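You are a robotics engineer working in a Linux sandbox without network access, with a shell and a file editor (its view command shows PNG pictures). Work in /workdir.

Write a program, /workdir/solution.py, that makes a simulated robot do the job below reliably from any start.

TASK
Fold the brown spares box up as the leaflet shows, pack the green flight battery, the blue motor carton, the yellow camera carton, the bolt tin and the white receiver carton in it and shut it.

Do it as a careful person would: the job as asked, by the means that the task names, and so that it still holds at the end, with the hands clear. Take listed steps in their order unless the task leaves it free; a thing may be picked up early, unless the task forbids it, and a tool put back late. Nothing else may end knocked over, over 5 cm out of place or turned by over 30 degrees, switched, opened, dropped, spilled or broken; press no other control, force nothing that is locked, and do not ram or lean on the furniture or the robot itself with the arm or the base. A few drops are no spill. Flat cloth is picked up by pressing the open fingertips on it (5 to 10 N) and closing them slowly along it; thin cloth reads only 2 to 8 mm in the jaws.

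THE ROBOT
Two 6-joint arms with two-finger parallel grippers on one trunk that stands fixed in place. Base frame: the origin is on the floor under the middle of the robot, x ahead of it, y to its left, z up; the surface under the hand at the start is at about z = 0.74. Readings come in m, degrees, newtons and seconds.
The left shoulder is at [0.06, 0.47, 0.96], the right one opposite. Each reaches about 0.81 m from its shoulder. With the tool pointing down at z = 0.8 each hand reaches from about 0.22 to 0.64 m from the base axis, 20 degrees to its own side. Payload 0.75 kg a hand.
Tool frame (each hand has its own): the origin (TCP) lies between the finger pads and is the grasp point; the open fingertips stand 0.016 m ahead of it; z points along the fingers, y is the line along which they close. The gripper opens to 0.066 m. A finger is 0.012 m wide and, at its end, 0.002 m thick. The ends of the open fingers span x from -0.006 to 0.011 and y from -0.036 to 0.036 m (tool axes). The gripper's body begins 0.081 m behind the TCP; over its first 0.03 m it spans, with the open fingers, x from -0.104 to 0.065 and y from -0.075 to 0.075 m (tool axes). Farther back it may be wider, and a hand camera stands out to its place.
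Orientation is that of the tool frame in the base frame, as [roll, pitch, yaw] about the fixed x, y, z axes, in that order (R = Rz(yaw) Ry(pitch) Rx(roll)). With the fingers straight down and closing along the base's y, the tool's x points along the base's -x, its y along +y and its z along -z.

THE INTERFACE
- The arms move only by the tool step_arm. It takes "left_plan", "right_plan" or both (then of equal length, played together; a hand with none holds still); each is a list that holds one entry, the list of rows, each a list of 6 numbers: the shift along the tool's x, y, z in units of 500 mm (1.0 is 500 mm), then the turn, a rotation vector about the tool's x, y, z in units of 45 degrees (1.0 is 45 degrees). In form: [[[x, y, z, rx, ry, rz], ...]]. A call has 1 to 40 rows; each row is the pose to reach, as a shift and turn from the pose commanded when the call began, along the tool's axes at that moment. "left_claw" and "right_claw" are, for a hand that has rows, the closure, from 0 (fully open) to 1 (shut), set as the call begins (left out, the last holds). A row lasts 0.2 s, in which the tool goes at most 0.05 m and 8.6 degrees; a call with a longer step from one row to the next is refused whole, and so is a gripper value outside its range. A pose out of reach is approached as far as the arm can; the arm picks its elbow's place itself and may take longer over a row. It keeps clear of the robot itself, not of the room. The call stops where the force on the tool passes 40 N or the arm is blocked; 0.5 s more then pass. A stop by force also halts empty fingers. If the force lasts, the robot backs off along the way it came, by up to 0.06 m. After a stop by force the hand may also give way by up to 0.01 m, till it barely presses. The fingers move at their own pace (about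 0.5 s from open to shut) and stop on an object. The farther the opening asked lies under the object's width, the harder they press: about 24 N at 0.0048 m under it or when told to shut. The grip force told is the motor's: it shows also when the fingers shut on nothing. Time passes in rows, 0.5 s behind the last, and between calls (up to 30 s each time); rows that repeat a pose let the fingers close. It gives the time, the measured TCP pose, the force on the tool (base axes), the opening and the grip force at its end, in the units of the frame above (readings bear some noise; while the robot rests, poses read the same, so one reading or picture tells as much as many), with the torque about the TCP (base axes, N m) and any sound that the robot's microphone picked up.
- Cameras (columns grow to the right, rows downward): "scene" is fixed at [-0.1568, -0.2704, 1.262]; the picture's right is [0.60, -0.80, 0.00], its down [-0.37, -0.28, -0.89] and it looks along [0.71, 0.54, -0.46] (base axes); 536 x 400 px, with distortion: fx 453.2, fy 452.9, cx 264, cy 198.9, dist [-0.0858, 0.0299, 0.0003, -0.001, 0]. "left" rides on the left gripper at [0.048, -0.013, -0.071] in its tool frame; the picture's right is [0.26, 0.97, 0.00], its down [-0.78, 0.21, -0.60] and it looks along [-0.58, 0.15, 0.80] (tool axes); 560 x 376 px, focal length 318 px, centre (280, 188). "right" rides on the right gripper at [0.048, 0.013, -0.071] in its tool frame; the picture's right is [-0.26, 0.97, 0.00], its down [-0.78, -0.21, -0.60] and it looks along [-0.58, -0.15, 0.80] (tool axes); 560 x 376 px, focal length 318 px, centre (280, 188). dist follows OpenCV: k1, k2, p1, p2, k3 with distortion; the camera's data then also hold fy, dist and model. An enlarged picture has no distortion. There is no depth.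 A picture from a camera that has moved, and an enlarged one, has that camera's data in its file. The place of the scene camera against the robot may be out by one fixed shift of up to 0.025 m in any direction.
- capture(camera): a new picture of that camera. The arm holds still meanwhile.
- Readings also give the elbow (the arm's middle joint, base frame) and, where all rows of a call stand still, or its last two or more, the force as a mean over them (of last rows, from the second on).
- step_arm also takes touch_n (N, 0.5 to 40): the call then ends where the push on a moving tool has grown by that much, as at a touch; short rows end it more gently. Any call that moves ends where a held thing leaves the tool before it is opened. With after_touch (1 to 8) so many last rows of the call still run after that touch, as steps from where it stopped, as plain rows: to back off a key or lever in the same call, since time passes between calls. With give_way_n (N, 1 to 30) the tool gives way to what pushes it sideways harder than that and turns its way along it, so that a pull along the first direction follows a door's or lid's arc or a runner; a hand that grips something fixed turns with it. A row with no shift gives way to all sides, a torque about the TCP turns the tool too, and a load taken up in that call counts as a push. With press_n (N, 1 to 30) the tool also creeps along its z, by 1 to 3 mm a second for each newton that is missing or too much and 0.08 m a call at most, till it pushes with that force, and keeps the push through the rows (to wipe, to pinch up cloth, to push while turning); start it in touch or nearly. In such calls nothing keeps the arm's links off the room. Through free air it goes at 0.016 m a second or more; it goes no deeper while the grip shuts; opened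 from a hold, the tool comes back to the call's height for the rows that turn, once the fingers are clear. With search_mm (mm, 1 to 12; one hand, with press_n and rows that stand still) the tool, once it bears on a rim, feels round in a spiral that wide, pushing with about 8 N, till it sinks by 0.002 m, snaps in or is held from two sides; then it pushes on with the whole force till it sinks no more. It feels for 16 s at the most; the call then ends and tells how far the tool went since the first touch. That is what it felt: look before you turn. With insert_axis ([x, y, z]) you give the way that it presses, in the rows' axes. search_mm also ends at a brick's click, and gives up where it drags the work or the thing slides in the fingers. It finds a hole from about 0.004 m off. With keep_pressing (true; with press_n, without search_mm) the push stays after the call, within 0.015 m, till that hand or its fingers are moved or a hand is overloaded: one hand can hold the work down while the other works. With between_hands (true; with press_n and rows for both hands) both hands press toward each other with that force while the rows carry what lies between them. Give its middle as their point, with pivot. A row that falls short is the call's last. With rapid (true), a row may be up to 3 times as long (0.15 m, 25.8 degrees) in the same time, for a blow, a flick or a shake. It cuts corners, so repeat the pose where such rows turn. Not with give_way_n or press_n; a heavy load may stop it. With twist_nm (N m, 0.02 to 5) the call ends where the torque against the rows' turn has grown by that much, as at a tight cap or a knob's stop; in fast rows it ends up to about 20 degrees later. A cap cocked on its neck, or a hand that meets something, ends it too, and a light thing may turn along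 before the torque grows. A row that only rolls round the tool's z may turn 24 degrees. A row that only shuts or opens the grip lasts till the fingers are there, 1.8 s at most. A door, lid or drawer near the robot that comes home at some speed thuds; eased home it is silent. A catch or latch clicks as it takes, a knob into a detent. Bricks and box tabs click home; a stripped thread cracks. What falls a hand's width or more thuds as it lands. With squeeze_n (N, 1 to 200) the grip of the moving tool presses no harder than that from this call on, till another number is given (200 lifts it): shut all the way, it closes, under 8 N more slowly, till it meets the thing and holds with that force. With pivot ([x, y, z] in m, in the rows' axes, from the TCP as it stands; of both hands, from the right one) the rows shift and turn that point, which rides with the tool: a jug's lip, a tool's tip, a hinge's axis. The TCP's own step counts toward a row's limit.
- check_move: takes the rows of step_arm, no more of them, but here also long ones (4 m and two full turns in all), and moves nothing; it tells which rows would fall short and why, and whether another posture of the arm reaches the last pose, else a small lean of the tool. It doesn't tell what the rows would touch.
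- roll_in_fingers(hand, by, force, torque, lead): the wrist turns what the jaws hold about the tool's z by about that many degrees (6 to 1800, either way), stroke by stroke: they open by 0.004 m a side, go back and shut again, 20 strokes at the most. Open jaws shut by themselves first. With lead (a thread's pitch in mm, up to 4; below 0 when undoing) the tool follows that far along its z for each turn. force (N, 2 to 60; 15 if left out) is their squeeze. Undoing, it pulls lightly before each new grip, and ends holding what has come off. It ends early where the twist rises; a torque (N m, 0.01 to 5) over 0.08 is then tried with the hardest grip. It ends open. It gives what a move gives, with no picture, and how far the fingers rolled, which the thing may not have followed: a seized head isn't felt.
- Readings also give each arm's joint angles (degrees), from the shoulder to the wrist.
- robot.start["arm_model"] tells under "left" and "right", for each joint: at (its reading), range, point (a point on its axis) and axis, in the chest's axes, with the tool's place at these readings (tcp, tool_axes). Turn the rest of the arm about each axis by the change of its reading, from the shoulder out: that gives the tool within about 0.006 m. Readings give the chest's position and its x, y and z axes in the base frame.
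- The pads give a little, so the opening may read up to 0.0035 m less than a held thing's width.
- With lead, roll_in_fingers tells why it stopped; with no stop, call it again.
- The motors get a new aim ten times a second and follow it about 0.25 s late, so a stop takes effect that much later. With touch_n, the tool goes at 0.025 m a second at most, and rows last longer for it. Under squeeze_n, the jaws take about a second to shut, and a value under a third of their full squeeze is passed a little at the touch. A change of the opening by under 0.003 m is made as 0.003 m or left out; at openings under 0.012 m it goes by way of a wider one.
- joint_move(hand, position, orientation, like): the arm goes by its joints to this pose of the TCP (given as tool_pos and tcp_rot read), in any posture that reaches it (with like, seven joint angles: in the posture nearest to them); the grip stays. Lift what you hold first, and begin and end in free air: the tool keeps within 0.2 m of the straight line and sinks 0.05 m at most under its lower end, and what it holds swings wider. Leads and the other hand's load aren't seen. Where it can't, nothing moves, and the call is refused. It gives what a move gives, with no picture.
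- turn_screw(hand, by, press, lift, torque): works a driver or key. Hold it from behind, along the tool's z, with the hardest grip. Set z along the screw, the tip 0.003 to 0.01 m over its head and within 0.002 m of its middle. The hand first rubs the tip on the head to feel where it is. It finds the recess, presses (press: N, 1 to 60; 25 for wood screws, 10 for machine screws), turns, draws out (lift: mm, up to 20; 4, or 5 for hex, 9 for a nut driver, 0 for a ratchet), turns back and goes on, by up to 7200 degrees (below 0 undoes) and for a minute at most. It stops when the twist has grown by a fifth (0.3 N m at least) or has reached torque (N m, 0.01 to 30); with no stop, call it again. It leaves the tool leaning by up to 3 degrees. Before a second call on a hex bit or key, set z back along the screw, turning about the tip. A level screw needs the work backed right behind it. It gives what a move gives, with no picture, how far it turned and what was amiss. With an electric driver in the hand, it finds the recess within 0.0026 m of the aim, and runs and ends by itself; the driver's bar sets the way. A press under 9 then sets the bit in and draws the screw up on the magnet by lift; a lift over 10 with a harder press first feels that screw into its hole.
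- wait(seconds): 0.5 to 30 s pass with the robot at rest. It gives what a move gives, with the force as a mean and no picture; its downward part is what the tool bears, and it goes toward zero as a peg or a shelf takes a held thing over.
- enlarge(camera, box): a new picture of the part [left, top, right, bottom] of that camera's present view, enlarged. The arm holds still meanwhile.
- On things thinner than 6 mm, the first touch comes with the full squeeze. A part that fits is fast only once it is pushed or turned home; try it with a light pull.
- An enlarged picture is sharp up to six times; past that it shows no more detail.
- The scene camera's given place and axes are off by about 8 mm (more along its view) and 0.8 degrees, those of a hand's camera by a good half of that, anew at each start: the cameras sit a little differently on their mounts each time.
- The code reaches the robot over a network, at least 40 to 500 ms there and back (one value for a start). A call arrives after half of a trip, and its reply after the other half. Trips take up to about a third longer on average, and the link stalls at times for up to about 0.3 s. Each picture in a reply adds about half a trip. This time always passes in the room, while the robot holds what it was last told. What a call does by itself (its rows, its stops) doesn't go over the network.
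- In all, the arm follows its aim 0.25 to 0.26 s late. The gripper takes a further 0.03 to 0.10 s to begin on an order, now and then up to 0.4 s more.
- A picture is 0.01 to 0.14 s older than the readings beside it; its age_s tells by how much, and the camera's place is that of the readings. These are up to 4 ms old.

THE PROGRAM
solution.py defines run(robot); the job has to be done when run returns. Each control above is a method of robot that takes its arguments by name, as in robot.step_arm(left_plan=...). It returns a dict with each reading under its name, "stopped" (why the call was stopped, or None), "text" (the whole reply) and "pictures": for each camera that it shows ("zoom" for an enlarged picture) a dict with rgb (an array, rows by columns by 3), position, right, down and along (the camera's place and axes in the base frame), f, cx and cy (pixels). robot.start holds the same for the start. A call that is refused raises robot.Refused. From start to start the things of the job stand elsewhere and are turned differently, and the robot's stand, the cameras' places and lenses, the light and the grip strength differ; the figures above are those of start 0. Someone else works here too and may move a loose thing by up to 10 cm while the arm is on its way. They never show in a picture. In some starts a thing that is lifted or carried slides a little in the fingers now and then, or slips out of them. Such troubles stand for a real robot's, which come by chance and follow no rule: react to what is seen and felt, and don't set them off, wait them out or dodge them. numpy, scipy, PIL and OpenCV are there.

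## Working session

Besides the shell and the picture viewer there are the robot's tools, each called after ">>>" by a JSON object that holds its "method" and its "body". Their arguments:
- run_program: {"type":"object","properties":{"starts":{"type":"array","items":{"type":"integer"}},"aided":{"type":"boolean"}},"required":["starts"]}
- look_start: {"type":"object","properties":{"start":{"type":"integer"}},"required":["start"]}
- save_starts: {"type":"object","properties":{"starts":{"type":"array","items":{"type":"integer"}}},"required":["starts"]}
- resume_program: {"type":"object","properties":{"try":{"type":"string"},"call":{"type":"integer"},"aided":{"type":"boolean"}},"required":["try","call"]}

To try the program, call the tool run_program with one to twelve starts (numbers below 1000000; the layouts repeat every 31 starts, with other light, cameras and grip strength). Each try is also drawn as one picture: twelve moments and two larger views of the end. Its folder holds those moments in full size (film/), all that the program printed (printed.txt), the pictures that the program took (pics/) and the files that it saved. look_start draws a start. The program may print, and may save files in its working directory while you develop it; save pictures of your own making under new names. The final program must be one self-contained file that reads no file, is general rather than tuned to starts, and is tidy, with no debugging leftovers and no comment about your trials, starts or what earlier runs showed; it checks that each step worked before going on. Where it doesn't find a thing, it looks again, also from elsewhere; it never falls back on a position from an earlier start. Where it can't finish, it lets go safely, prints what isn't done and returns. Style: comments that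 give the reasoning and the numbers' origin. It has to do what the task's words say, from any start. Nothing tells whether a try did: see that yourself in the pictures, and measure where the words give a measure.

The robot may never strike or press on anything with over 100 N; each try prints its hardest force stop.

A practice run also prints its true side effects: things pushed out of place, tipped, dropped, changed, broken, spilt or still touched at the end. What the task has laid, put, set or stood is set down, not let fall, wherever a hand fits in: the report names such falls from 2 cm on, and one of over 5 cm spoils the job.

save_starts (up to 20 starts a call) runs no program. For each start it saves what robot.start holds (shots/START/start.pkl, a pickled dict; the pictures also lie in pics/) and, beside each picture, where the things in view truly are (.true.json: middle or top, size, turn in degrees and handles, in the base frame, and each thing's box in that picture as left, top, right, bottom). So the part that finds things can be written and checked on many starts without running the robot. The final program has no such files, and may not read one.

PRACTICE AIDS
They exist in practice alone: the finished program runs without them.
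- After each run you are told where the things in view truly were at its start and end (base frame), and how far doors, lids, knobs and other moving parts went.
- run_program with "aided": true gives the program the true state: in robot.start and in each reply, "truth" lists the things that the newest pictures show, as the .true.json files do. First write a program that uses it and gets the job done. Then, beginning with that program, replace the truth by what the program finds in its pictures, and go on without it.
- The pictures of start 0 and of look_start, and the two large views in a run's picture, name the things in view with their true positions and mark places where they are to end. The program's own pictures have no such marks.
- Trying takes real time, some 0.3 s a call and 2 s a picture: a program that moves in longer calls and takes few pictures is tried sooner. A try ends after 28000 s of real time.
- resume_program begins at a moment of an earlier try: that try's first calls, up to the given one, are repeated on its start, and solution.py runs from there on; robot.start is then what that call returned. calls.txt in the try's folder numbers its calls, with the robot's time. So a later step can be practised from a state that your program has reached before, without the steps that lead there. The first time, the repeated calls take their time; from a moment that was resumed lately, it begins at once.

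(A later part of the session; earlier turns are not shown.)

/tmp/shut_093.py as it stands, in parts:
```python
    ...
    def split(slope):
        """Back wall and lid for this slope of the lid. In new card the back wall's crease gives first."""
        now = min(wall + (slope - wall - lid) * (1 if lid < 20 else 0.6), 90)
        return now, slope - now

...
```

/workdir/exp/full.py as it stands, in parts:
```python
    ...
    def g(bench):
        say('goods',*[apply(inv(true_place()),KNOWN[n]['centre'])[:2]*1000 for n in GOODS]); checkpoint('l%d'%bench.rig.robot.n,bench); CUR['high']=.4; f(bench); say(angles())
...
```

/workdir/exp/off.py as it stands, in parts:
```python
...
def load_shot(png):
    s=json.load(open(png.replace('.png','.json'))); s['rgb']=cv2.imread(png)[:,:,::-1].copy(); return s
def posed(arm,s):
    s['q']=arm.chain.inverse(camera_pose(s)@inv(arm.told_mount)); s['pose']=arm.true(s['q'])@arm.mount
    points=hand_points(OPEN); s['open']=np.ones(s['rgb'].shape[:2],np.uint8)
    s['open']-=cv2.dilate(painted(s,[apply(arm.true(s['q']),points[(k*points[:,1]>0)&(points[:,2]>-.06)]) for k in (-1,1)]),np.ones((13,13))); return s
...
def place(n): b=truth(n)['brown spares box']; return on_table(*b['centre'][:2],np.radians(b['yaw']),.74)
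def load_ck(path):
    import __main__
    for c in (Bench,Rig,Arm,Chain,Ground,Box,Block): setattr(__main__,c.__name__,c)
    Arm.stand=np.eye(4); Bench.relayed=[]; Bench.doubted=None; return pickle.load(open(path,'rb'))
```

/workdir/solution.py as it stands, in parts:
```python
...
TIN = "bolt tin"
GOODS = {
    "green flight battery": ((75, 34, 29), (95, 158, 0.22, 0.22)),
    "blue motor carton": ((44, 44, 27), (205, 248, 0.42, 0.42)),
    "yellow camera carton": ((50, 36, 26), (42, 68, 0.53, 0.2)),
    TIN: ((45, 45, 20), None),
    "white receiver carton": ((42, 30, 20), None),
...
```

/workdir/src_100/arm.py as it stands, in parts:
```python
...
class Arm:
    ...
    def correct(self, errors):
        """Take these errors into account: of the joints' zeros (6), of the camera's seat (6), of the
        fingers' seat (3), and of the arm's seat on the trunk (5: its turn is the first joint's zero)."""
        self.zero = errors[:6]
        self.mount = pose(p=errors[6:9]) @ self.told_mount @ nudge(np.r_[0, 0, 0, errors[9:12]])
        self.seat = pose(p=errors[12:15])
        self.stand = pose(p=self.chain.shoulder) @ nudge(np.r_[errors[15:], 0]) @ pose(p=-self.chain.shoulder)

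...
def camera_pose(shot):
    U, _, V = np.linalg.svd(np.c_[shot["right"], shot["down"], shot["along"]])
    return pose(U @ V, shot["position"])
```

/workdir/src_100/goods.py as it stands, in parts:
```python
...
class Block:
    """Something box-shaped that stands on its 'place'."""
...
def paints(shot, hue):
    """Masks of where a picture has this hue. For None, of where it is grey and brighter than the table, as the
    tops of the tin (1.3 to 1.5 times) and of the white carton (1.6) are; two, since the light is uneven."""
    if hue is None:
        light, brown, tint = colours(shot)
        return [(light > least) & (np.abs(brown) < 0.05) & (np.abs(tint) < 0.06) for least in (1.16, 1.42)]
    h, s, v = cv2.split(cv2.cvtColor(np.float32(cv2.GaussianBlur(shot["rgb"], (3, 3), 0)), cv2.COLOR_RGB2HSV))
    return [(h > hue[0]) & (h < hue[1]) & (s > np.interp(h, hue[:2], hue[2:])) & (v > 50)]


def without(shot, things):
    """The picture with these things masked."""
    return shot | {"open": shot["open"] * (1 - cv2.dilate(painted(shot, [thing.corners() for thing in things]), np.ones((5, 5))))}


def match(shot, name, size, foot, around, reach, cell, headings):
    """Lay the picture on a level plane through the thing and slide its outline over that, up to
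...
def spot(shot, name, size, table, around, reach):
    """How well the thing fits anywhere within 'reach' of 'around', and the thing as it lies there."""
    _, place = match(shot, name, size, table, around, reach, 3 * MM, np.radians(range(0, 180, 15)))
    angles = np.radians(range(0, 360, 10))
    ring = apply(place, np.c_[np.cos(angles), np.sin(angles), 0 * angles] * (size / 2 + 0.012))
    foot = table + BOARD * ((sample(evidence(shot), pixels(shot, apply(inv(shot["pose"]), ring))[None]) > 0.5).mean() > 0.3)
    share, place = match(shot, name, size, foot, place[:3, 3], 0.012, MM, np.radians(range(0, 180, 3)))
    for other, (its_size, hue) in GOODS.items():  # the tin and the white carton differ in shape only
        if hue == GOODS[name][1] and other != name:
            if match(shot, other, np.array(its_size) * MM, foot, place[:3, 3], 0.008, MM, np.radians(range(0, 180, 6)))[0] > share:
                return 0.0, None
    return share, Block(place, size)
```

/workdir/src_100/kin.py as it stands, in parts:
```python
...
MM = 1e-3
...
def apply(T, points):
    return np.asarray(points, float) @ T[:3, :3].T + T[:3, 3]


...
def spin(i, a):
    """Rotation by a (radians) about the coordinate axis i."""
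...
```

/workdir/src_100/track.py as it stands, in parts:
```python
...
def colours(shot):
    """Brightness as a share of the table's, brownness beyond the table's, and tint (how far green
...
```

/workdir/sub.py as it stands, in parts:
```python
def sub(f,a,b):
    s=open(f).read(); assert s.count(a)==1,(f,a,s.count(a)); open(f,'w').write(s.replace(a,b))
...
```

```bash
cd /workdir; cat > exp/o30.py <<'E'
# corpus of survey pictures of the two bright things
from off import *
import re,os
out=[]
for d in sorted(glob.glob('/workdir/runs/09[0239]_*')+glob.glob('/workdir/runs/101_*')):
    if not os.path.exists(d+'/ck_1.pkl'):
        if '69' not in d: continue
        ck=load_ck('/workdir/runs/101_start62/ck_1.pkl'); n=60
        for a in ck['bench'].rig.arms: a.correct(np.zeros(20))
        true={TIN:np.array([.539,-.257,.746]),'white receiver carton':np.array([.577,-.189,.746])}; H=.74
    else:
        ck=load_ck(d+'/ck_1.pkl'); n=ck['n']; H=ck['bench'].ground.height
        true={k:apply(ck['corr'],[*ck['known'][k]['centre'][:2],ck['known'][k]['foot_top_z'][0]]) for k in GOODS if GOODS[k][1] is None and k in ck['known']}
    calls=[l.split() for l in open(d+'/calls.txt')]
    caps=[int(c[0]) for c in calls if len(c)>3 and c[3]=='capture' and c[0].isdigit()]
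    pics=[p for p in sorted(glob.glob(d+'/pics/*.png'),key=lambda p:int(os.path.basename(p).split('_')[0])) if not os.path.basename(p).startswith('000') and 'zoom' not in p]
    for c,p in list(zip(caps,pics))[15:]:
        if c>n or 'scene' in p: continue
        arm=getattr(ck['bench'].rig,'left' if 'left' in p else 'right'); s=posed(arm,load_shot(p))
        if '69' in d: s['pose']=camera_pose(s)
        ray=s['pose'][:3,:3]@spin(0,np.radians(8))@Z; eye=s['pose'][:3,3]; centre=eye+ray*(H+.02-eye[2])/ray[2]
        s['open']=np.packbits(s['open']); del s['rgb']
        out.append(dict(p=p,s=s,centre=centre,true=true,H=H,dist=np.linalg.norm(centre-eye),goods={k:(g.place,g.size) for k,g in ck['bench'].goods.items()} if '69' not in d else {}))
pickle.dump(out,open('/workdir/corp.pkl','wb')); print(len(out))
for o in out[:14]: print(o['p'][14:],o['centre'],round(o['dist'],3),[round(np.linalg.norm((t-o['centre'])[:2]),3) for t in o['true'].values()])
E
cd exp; time python3 o30.py
```

```text
578
090_start1/pics/045_right.png [ 0.37 -0.18  0.76] 0.28 [np.float64(0.152), np.float64(0.183)]
090_start1/pics/047_right.png [ 0.45 -0.18  0.76] 0.205 [np.float64(0.078), np.float64(0.106)]
090_start1/pics/050_right.png [ 0.32 -0.19  0.76] 0.205 [np.float64(0.198), np.float64(0.234)]
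090_start1/pics/052_right.png [ 0.39 -0.23  0.76] 0.205 [np.float64(0.123), np.float64(0.176)]
090_start1/pics/055_right.png [ 0.52 -0.22  0.76] 0.205 [np.float64(0.004), np.float64(0.075)]
090_start1/pics/057_right.png [ 0.53 -0.18  0.76] 0.28 [np.float64(0.044), np.float64(0.035)]
090_start1/pics/059_right.png [ 0.55 -0.15  0.76] 0.204 [np.float64(0.08), np.float64(0.004)]
090_start12/pics/047_right.png [ 0.37 -0.18  0.76] 0.28 [np.float64(0.207), np.float64(0.228)]
090_start12/pics/049_right.png [ 0.48 -0.24  0.76] 0.205 [np.float64(0.076), np.float64(0.11)]
090_start12/pics/052_right.png [ 0.35 -0.23  0.76] 0.207 [np.float64(0.201), np.float64(0.238)]
090_start12/pics/054_right.png [ 0.42 -0.28  0.76] 0.205 [np.float64(0.126), np.float64(0.181)]
090_start12/pics/057_right.png [ 0.53 -0.18  0.76] 0.28 [np.float64(0.111), np.float64(0.078)]
090_start12/pics/059_right.png [ 0.54 -0.29  0.76] 0.205 [np.float64(0.002), np.float64(0.08)]
090_start12/pics/062_right.png [ 0.59 -0.23  0.76] 0.205 [np.float64(0.076), np.float64(0.003)]
real	0m6.579s
user	0m5.926s
sys	0m0.542s
```

```bash
cd /workdir; cat > exp/o31.py <<'E'
from off import *
import goods,os
from multiprocessing import Pool
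cv2.setNumThreads(1)
C=pickle.load(open('/workdir/corp.pkl','rb'))
old=goods.paints
def variant(ths):
    def p(shot,hue):
        light,brown,tint=colours(shot)
        return [(light>least)&(np.abs(brown)<0.05)&(np.abs(tint)<0.06) for least in ths]
    return p
V={'A':variant((1.16,1.42)),'B':variant((0.7,1.16,1.42))}
def work(o):
    s=dict(o['s']); s['rgb']=cv2.imread(o['p'])[:,:,::-1].copy(); s['open']=np.unpackbits(s['open'])[:376*560].reshape(376,560)
    res=[]
    near=min(o['true'],key=lambda k:np.linalg.norm((o['true'][k]-o['centre'])[:2]))
    dn=np.linalg.norm((o['true'][near]-o['centre'])[:2])
    for v,f in V.items():
        goods.paints=f
        if o['dist']<.24 and dn<.025:
            for name in o['true']:
                for order in ([0,1,2],[0,2,1],[1,2,0]):
                    if order!=[0,1,2] and name==near: continue
                    sh,th=spot(s,name,np.array(GOODS[name][0])[order]*MM,o['H'],o['true'][near],.03 if name!=near else .05)
                    res.append(('sight',v,name==near,name,order[1]==1,sh,None if th is None else (th.place[:3,3]-o['true'][near])*1000,o['p']))
        elif o['dist']>.24:
            s2=without(s,[Block(*g) for k,g in o['goods'].items() if GOODS[k][1]])
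            for name in o['true']:
                sh,pl=match(s2,name,np.array(GOODS[name][0])*MM,o['H'],o['centre'],.16,3*MM,np.radians(range(0,180,15)))
                res.append(('scan',v,name,sh,min(np.linalg.norm((pl[:3,3]-t)[:2]) for t in o['true'].values()),dn,o['p']))
    return res
if __name__=='__main__':
    with Pool(2) as P: R=sum(P.map(work,C,chunksize=8),[])
    pickle.dump(R,open('/workdir/corpres.pkl','wb'))
    for v in V:
        for name in (TIN,'white receiver carton'):
            r=[x for x in R if x[0]=='sight' and x[1]==v and x[2] and x[3]==name]; sh=np.array([x[5] for x in r]); e=np.array([x[6] for x in r if x[6] is not None])
            print(v,name,'true',len(r),'share pct',np.percentile(sh,[0,3,10,50]),'err',np.percentile(np.linalg.norm(e[:,:2],axis=1),[50,90,100]))
            r=[x for x in R if x[0]=='sight' and x[1]==v and not x[2] and x[3]==name]; print('   wrong',np.sort([x[5]-(0 if x[4] else .12) for x in r])[-6:])
            r=[x for x in R if x[0]=='scan' and x[1]==v and x[2]==name]; print('   scan',len(r),'hits',sum(x[4]<.025 and x[3]>.35 for x in r),'false',np.sort([x[3] for x in r if x[4]>.025 and x[3]>.35]))
E
cd exp; time python3 o31.py
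```

```text
A bolt tin true 65 share pct [0.   0.   0.81 0.89] err [ 3.61  6.4  10.82]
   wrong [0. 0. 0. 0. 0. 0.]
   scan 169 hits 127 false [0.35 0.39 0.4  0.4  0.4  0.42 0.42 0.43 0.44 0.45 0.46 0.48 0.49 0.49 0.49 0.5  0.5  0.51 0.52 0.52 0.53 0.53 0.54 0.54 0.54 0.54 0.56 0.58 0.62 0.63 0.63 0.65 0.65 0.67 0.67 0.68 0.69 0.7 ]
A white receiver carton true 55 share pct [0.89 0.92 0.95 0.96] err [ 3.  5. 10.]
   wrong [0.7  0.71 0.72 0.72 0.77 0.82]
   scan 169 hits 128 false [0.43 0.45 0.47 0.48 0.48 0.49 0.49 0.5  0.51 0.51 0.52 0.53 0.53 0.54 0.54 0.55 0.55 0.56 0.57 0.57 0.58 0.59 0.59 0.59 0.6  0.6  0.61 0.62 0.63 0.64 0.64 0.66 0.67 0.67 0.69 0.7  0.71 0.72 0.74]
B bolt tin true 65 share pct [0.81 0.84 0.87 0.92] err [ 3.16  5.98 11.18]
   wrong [0. 0. 0. 0. 0. 0.]
   scan 169 hits 126 false [0.38 0.41 0.42 0.42 0.44 0.45 0.46 0.46 0.47 0.47 0.47 0.48 0.48 0.49 0.49 0.49 0.5  0.5  0.5  0.51 0.52 0.52 0.53 0.53 0.54 0.54 0.54 0.54 0.54 0.54 0.56 0.56 0.58 0.62 0.63 0.63 0.65 0.65 0.67
 0.67 0.68 0.69 0.7 ]
B white receiver carton true 55 share pct [0.95 0.95 0.95 0.96] err [ 3.    4.79 10.  ]
   wrong [0.   0.   0.   0.   0.   0.71]
   scan 169 hits 128 false [0.48 0.49 0.49 0.49 0.5  0.51 0.53 0.53 0.53 0.54 0.54 0.54 0.55 0.56 0.56 0.57 0.57 0.58 0.58 0.59 0.59 0.59 0.6  0.62 0.63 0.63 0.64 0.64 0.65 0.65 0.66 0.67 0.67 0.67 0.69 0.69 0.7  0.7  0.71
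 0.72 0.74]
real	9m4.421s
user	17m29.828s
sys	0m1.344s
```

```bash
cd /workdir; cat > exp/o32.py <<'E'
from o31 import *
import re
def cases():
    for d in sorted(glob.glob('/workdir/runs/099_*')+glob.glob('/workdir/runs/101_*')):
        if not os.path.exists(d+'/ck_1.pkl'): continue
        calls=[l.split() for l in open(d+'/calls.txt')]
        caps=[int(c[0]) for c in calls if len(c)>3 and c[3]=='capture' and c[0].isdigit()]
        pics=[p for p in sorted(glob.glob(d+'/pics/*.png'),key=lambda p:int(os.path.basename(p).split('_')[0])) if not os.path.basename(p).startswith('000') and 'zoom' not in p]
        P=dict(zip(caps,pics)); last=None; out=[]; carried=False
        for l in open(d+'/detail.txt'):
            m=re.search(r'^\s+(\d+) \d+s spot (\w+) (\S+) e \[(.*?)\] (\S+) @\[(.*)\]',l)
            if m:
                last=(int(m[1]),m[2],np.array(m[6].split(),float)*MM,float(m[3]))
                if carried and m[2] in('bolt','white'): out.append(('after',P[last[0]],*last[1:]))
                carried=False
            if 'carried' in l: carried=True
            if 'hover' in l and last[1] in ('bolt','white'): out.append(('hover',P[min(c for c in caps if c>last[0])],last[1],last[2],float(l.split()[1])))
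        yield d,out
def work(a):
    d,out=a; ck=load_ck(d+'/ck_1.pkl'); b=ck['bench']; res=[]
    for kind,p,nm,t,was in out:
        if 'scene' in p: continue
        name=TIN if nm=='bolt' else 'white receiver carton'; size=np.array(GOODS[name][0])*MM
        s=posed(getattr(b.rig,'left' if 'left' in p else 'right'),load_shot(p)); t=apply(ck['corr'],t-Z*.01); r=[]
        for v,f in V.items():
            goods.paints=f
            if kind=='hover': sh,pl=match(s,name,size,t[2],t,.02,2*MM,np.radians(range(0,180,10)))
            else:
                sh,th=spot(s,name,size,b.ground.height,t,.03); pl=th.place if th else np.eye(4)
            r.append(f'{v} {sh:.2f} {np.linalg.norm((pl[:3,3]-t)[:2])*1000:4.0f}')
        res.append(f'{kind} {nm:5} {p[14:]:40} z{t[2]*1000:.0f} was {was:.2f} '+' | '.join(r))
    return res
if __name__=='__main__':
    with Pool(2) as P: R=sum(P.map(work,list(cases())),[])
    same=0
    for l in sorted(R):
        a,b=l.split(' A ')[1].split(' | B ')
        if a==b: same+=1
        else: print(l)
    print('same',same)
    R=pickle.load(open('/workdir/corpres.pkl','rb'))
    print([x for x in R if x[0]=='sight' and x[1]=='B' and not x[2] and x[5]>0])
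    print(sorted({x[7][14:] for x in R if x[0]=='sight' and x[1]=='A' and x[2] and x[5]<.75}))
E
cd exp; time python3 o32.py
```

```text
after bolt  099_start31/pics/882_left.png            z743 was 0.95 A 0.95    1 | B 0.96    1
after bolt  099_start36/pics/842_left.png            z744 was 0.95 A 0.95    1 | B 0.96    1
after bolt  099_start38/pics/870_left.png            z743 was 0.86 A 0.86    4 | B 0.94    2
after bolt  099_start50/pics/856_left.png            z744 was 0.93 A 0.93    1 | B 0.94    1
after bolt  099_start51/pics/869_left.png            z743 was 0.92 A 0.93    2 | B 0.96    2
after bolt  099_start55/pics/785_left.png            z743 was 0.91 A 0.92    3 | B 0.94    2
after bolt  099_start57/pics/846_left.png            z743 was 0.89 A 0.89    1 | B 0.96    0
after bolt  099_start58/pics/793_left.png            z743 was 0.92 A 0.91    2 | B 0.96    1
after bolt  099_start60/pics/848_left.png            z743 was 0.94 A 0.94    1 | B 0.96    1
after bolt  099_start61/pics/858_left.png            z743 was 0.90 A 0.90    2 | B 0.95    1
after bolt  101_start105/pics/873_left.png           z743 was 0.93 A 0.93    0 | B 0.97    1
after bolt  101_start68/pics/895_left.png            z743 was 0.94 A 0.94    1 | B 0.95    1
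after bolt  101_start75/pics/838_left.png            z744 was 0.96 A 0.96    2 | B 0.97    2
after bolt  101_start81/pics/859_left.png            z744 was 0.95 A 0.94    1 | B 0.95    1
after bolt  101_start86/pics/861_left.png            z743 was 0.92 A 0.93    1 | B 0.98    1
after bolt  101_start88/pics/952_left.png            z743 was 0.94 A 0.94    1 | B 0.96    1
after bolt  101_start91/pics/839_left.png            z743 was 0.93 A 0.94    3 | B 0.95    3
after bolt  101_start96/pics/870_left.png            z743 was 0.97 A 0.95    1 | B 0.97    1
after bolt  101_start97/pics/840_left.png            z743 was 0.94 A 0.94    1 | B 0.95    1
after white 099_start31/pics/924_left.png            z743 was 0.97 A 0.95    0 | B 0.97    0
after white 099_start36/pics/882_left.png            z744 was 0.96 A 0.94    1 | B 0.94    0
after white 099_start47/pics/888_left.png            z743 was 0.97 A 0.94    2 | B 0.96    2
after white 099_start57/pics/885_left.png            z743 was 0.97 A 0.95    1 | B 0.97    0
after white 099_start58/pics/832_left.png            z743 was 0.96 A 0.95    1 | B 0.96    1
after white 099_start61/pics/899_left.png            z743 was 0.96 A 0.95    2 | B 0.96    2
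after white 101_start105/pics/939_left.png           z743 was 0.94 A 0.95    1 | B 0.96    1
after white 101_start62/pics/972_left.png            z743 was 0.96 A 0.95    1 | B 0.96    1
after white 101_start68/pics/940_left.png            z743 was 0.96 A 0.95    0 | B 0.96    0
after white 101_start75/pics/881_left.png            z744 was 0.97 A 0.95    2 | B 0.96    1
after white 101_start81/pics/905_left.png            z744 was 0.94 A 0.94    1 | B 0.96    1
after white 101_start88/pics/996_left.png            z743 was 0.95 A 0.96    2 | B 0.97    2
after white 101_start91/pics/886_left.png            z743 was 0.96 A 0.96    2 | B 0.97    2
after white 101_start96/pics/915_left.png            z743 was 0.96 A 0.95    1 | B 0.96    1
hover bolt  101_start105/pics/832_right.png          z746 was 0.79 A 0.72    9 | B 0.89    4
hover bolt  101_start75/pics/799_right.png           z747 was 0.78 A 0.75    6 | B 0.85    4
hover bolt  101_start91/pics/779_right.png           z746 was 0.00 A 0.00    4 | B 0.07   28
hover bolt  101_start91/pics/800_right.png           z746 was 0.78 A 0.78    4 | B 0.88    3
hover white 099_start31/pics/888_right.png           z746 was 0.74 A 0.75    3 | B 0.85    3
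hover white 099_start50/pics/861_right.png           z747 was 0.00 A 0.00   18 | B 0.26   23
hover white 101_start105/pics/878_right.png          z746 was 0.00 A 0.00   19 | B 0.08   22
same 143
[('sight', 'B', False, 'white receiver carton', False, np.float32(0.8304054), array([-13.,  -8.,   0.]), '/workdir/runs/099_start55/pics/058_right.png')]
['093_start23/pics/063_right.png', '101_start69/pics/052_right.png', '101_start69/pics/055_right.png', '101_start86/pics/055_right.png']
real	2m3.557s
user	3m48.434s
sys	0m0.850s
```

```bash
cd /workdir; cat > e1.py <<'E'
from sub import *
sub('goods','''    """Masks of where a picture has this hue. For None, of where it is grey and brighter than the table, as the
    tops of the tin (1.3 to 1.5 times) and of the white carton (1.6) are; two, since the light is uneven."""''',
'''    """Masks of where a picture has this hue. For None, of where it is grey: the tops of the tin and of the white
    carton are up to 1.6 times as bright as the table, but the tin, which mirrors the room, may in part be
    darker, and then stands out only against wood or card. Hence three levels."""''')
sub('goods','for least in (1.16, 1.42)]','for least in (0.7, 1.16, 1.42)]')
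sub('goods','place[:3, 3], 0.008, MM, np.radians(range(0, 180, 6)))','place[:3, 3], 0.016, MM, np.radians(range(0, 180, 6)))')
E
cat sub.py; PYTHONPATH=. python3 e1.py; grep -n "0.7, 1.16" src/goods.py
for a in "62 32[0-9]" "88 29[3-9]" "81 4(1[5-9]|2[0-3])"; do set -- $a; echo == $1; grep -E "^ +(STOP )?$2 " runs/101_start$1/detail.txt | cut -c1-220; done
```

```text
def sub(f,a,b):
    s=open(f).read(); assert s.count(a)==1,(f,a,s.count(a)); open(f,'w').write(s.replace(a,b))
def cut(f,a,b,new):
    s=open(f).read(); i=s.index(a); j=s.index(b,i) if b else len(s); open(f,'w').write(s[:i]+new+s[j:])
== 62
    320 645s l bear<__init__ tips [   0.8 -204.     0.4] [   1.3 -138.1    3.1] w=66.0 g=0 F=[14.  2. 13.] | LFE=80 RFE=80 @385,328,2,-176
    321 646s l bear<__init__ tips [   0.7 -204.1    0.2] [   1.2 -138.2    2.9] w=66.0 g=0 F=[11.  3. 27.] | LFE=80 RFE=80 @385,328,2,-176
    322 647s l to<peel tips [   0.7 -199.4    0.4] [   0.9 -139.4    2.8] w=60.0 g=0 F=[ 6. -3. 27.] | LFE=80 RFE=80 @385,328,2,-176
    323 648s l to<peel tips [   0.6 -196.8    3.9] [   1.  -139.2    2.6] w=57.6 g=10 F=[-7. -5. 17.] | IW=2 LFE=80 RFE=80 WT=3 @385,328,2,-176
    324 650s l to<peel tips [   1.6 -192.2   22.5] [   1.9 -138.9    3.2] w=56.7 g=10 F=[11. -8. 24.] | IW=13 LFE=80 RFE=80 WT=13 @386,328,2,-176
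    325 653s l to<peel tips [   1.7 -178.4   40. ] [   2.  -138.1    3.6] w=54.3 g=8 F=[ 13. -10.  30.] | IW=37 LFE=80 RFE=80 WT=15 @386,328,2,-176
   STOP 326 stopped in row 1 (left hand): the force on the tool passed its limit at 42 N (the readings
    326 654s l to<leave tips [   1.7 -179.9   42.5] [   2.3 -138.2    4.1] w=56.7 g=0 F=[-1.  3.  4.] | IW=13 LFE=80 RFE=80 WT=3 @386,328,2,-176
    327 654s r play<to tips [ 22.2 311.    3.8] [-27.9 354.    3.8] w=66.0 g=0 F=[-1. -0. 16.] | IW=13 LFE=80 RFE=80 WT=3 @386,328,2,-176
    328 655s l move<withdraw tips [   1.4 -185.9   49.3] [   2.1 -138.1    4.6] w=65.4 g=0 F=[-7.  2. -5.] | IW=13 LFE=80 RFE=80 WT=3 @386,328,2,-176
    329 658s l move<withdraw tips [   2.6 -171.6  128.8] [   3.3 -123.2   83.8] w=66.0 g=0 F=[ 1. -2. -7.] | IW=13 LFE=80 RFE=80 WT=3 @386,328,2,-176
== 88
  294 524s fit 0.93*2 e 1,0,-0.5 @414,240,182 WT 14/2?
    295 527s l swing<travel tips [   0.9 -201.8   52.9] [   1.7 -135.9   52.7] w=65.9 g=0 F=[-1.  3.  4.] | IW=15 LFE=79 RFE=80 WT=2 @409,242,2,-177
    296 528s l move<__init__ tips [   0.2 -202.    20.2] [   0.9 -136.1   20.1] w=65.9 g=0 F=[-2.  1.  3.] | IW=15 LFE=79 RFE=80 WT=2 @409,242,2,-177
    297 530s l bear<__init__ tips [   2.3 -202.8    2.7] [   3.5 -136.9    2.7] w=65.9 g=0 F=[ 7. -1. 13.] | IW=15 LFE=79 RFE=80 WT=2 @409,242,2,-177
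   STOP 298 stopped in row 1 (left hand): the force on the tool passed its limit at 44 N (the readings
    298 531s l bear<__init__ tips [   1.7 -203.1    2.5] [   3.3 -137.2    2.5] w=65.9 g=0 F=[-1.  0.  7.] | IW=15 LFE=79 RFE=80 WT=2 @409,242,2,-177
    299 532s r play<bear tips [ 22.5 308.1   3.2] [-22.4 356.4   3. ] w=65.9 g=0 F=[-4. -4. 17.] | IW=15 LFE=79 RFE=80 WT=2 @409,242,2,-177
== 81
    415 790s l bear<__init__ tips [140.6 244.5  -1.3] [ 83.  244.6   2. ] w=57.7 g=1 F=[-0.  2. 23.] | LBE=90 LS=89 RBE=89 RS=89 @416,379,2,179
    416 791s l to<peel tips [132.7 244.7  -0.9] [ 83.1 245.    1.9] w=49.7 g=10 F=[ 9. -4. 24.] | LBE=90 LS=89 RBE=89 RS=89 @416,379,2,179
    417 792s l to<peel tips [132.9 244.4   2.7] [ 83.2 244.7   2.2] w=49.7 g=9 F=[14. -9. 24.] | LBE=90 LS=89 RBE=89 RLW=5 RS=89 @416,379,2,179
    418 794s l to<peel tips [128.5 244.6  19. ] [ 83.1 244.9   2.7] w=48.3 g=10 F=[ 15. -10.  23.] | LBE=90 LS=89 RBE=89 RLW=28 RS=89 @416,379,2,179
    419 796s l to<peel tips [117.4 244.3  33.4] [ 83.6 244.6   3. ] w=45.5 g=8 F=[17. -9. 28.] | LBE=90 LS=89 RBE=89 RLW=54 RS=89 @417,379,2,179
   STOP 420 stopped in row 1 (left hand): the force on the tool passed its limit at 40 N (the readings
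    420 797s l to<leave tips [119.2 244.3  35.9] [ 84.  244.6   3.4] w=47.9 g=0 F=[ 7. -6.  5.] | LBE=90 LS=89 RBE=89 RLW=22 RS=89 @417,379,2,179
    421 798s l move<withdraw tips [131.5 242.9  44.5] [ 86.9 244.    3. ] w=60.9 g=0 F=[-6.  5. -2.] | LBE=90 LS=89 RBE=89 RLW=22 RS=89 @419,378,2,180
    422 800s l move<withdraw tips [116.6 241.2 121.2] [ 71.1 242.1  79.3] w=61.9 g=0 F=[ 0. -1. -6.] | LBE=90 LS=89 RBE=89 RLW=22 RS=89 @419,378,1,180Traceback (most recent call last):
  File "/workdir/e1.py", line 2, in <module>
    sub('goods','''    """Masks of where a picture has this hue. For None, of where it is grey and brighter than the table, as the
    ~~~^^^^^^^^^^^^^^^^^^^^^^^^^^^^^^^^^^^^^^^^^^^^^^^^^^^^^^^^^^^^^^^^^^^^^^^^^^^^^^^^^^^^^^^^^^^^^^^^^^^^^^^^^^^^^^^^^^^^^^^^^^^
        tops of the tin (1.3 to 1.5 times) and of the white carton (1.6) are; two, since the light is uneven."""''',
        ^^^^^^^^^^^^^^^^^^^^^^^^^^^^^^^^^^^^^^^^^^^^^^^^^^^^^^^^^^^^^^^^^^^^^^^^^^^^^^^^^^^^^^^^^^^^^^^^^^^^^^^^^^^^
    '''    """Masks of where a picture has this hue. For None, of where it is grey: the tops of the tin and of the white
    ^^^^^^^^^^^^^^^^^^^^^^^^^^^^^^^^^^^^^^^^^^^^^^^^^^^^^^^^^^^^^^^^^^^^^^^^^^^^^^^^^^^^^^^^^^^^^^^^^^^^^^^^^^^^^^^^^^^^
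        carton are up to 1.6 times as bright as the table, but the tin, which mirrors the room, may in part be
        ^^^^^^^^^^^^^^^^^^^^^^^^^^^^^^^^^^^^^^^^^^^^^^^^^^^^^^^^^^^^^^^^^^^^^^^^^^^^^^^^^^^^^^^^^^^^^^^^^^^^^^
        darker, and then stands out only against wood or card. Hence three levels."""''')
        ^^^^^^^^^^^^^^^^^^^^^^^^^^^^^^^^^^^^^^^^^^^^^^^^^^^^^^^^^^^^^^^^^^^^^^^^^^^^^^^^^
  File "/workdir/sub.py", line 2, in sub
    s=open(f).read(); assert s.count(a)==1,(f,a,s.count(a)); open(f,'w').write(s.replace(a,b))
      ~~~~^^^
FileNotFoundError: [Errno 2] No such file or directory: 'goods'
```

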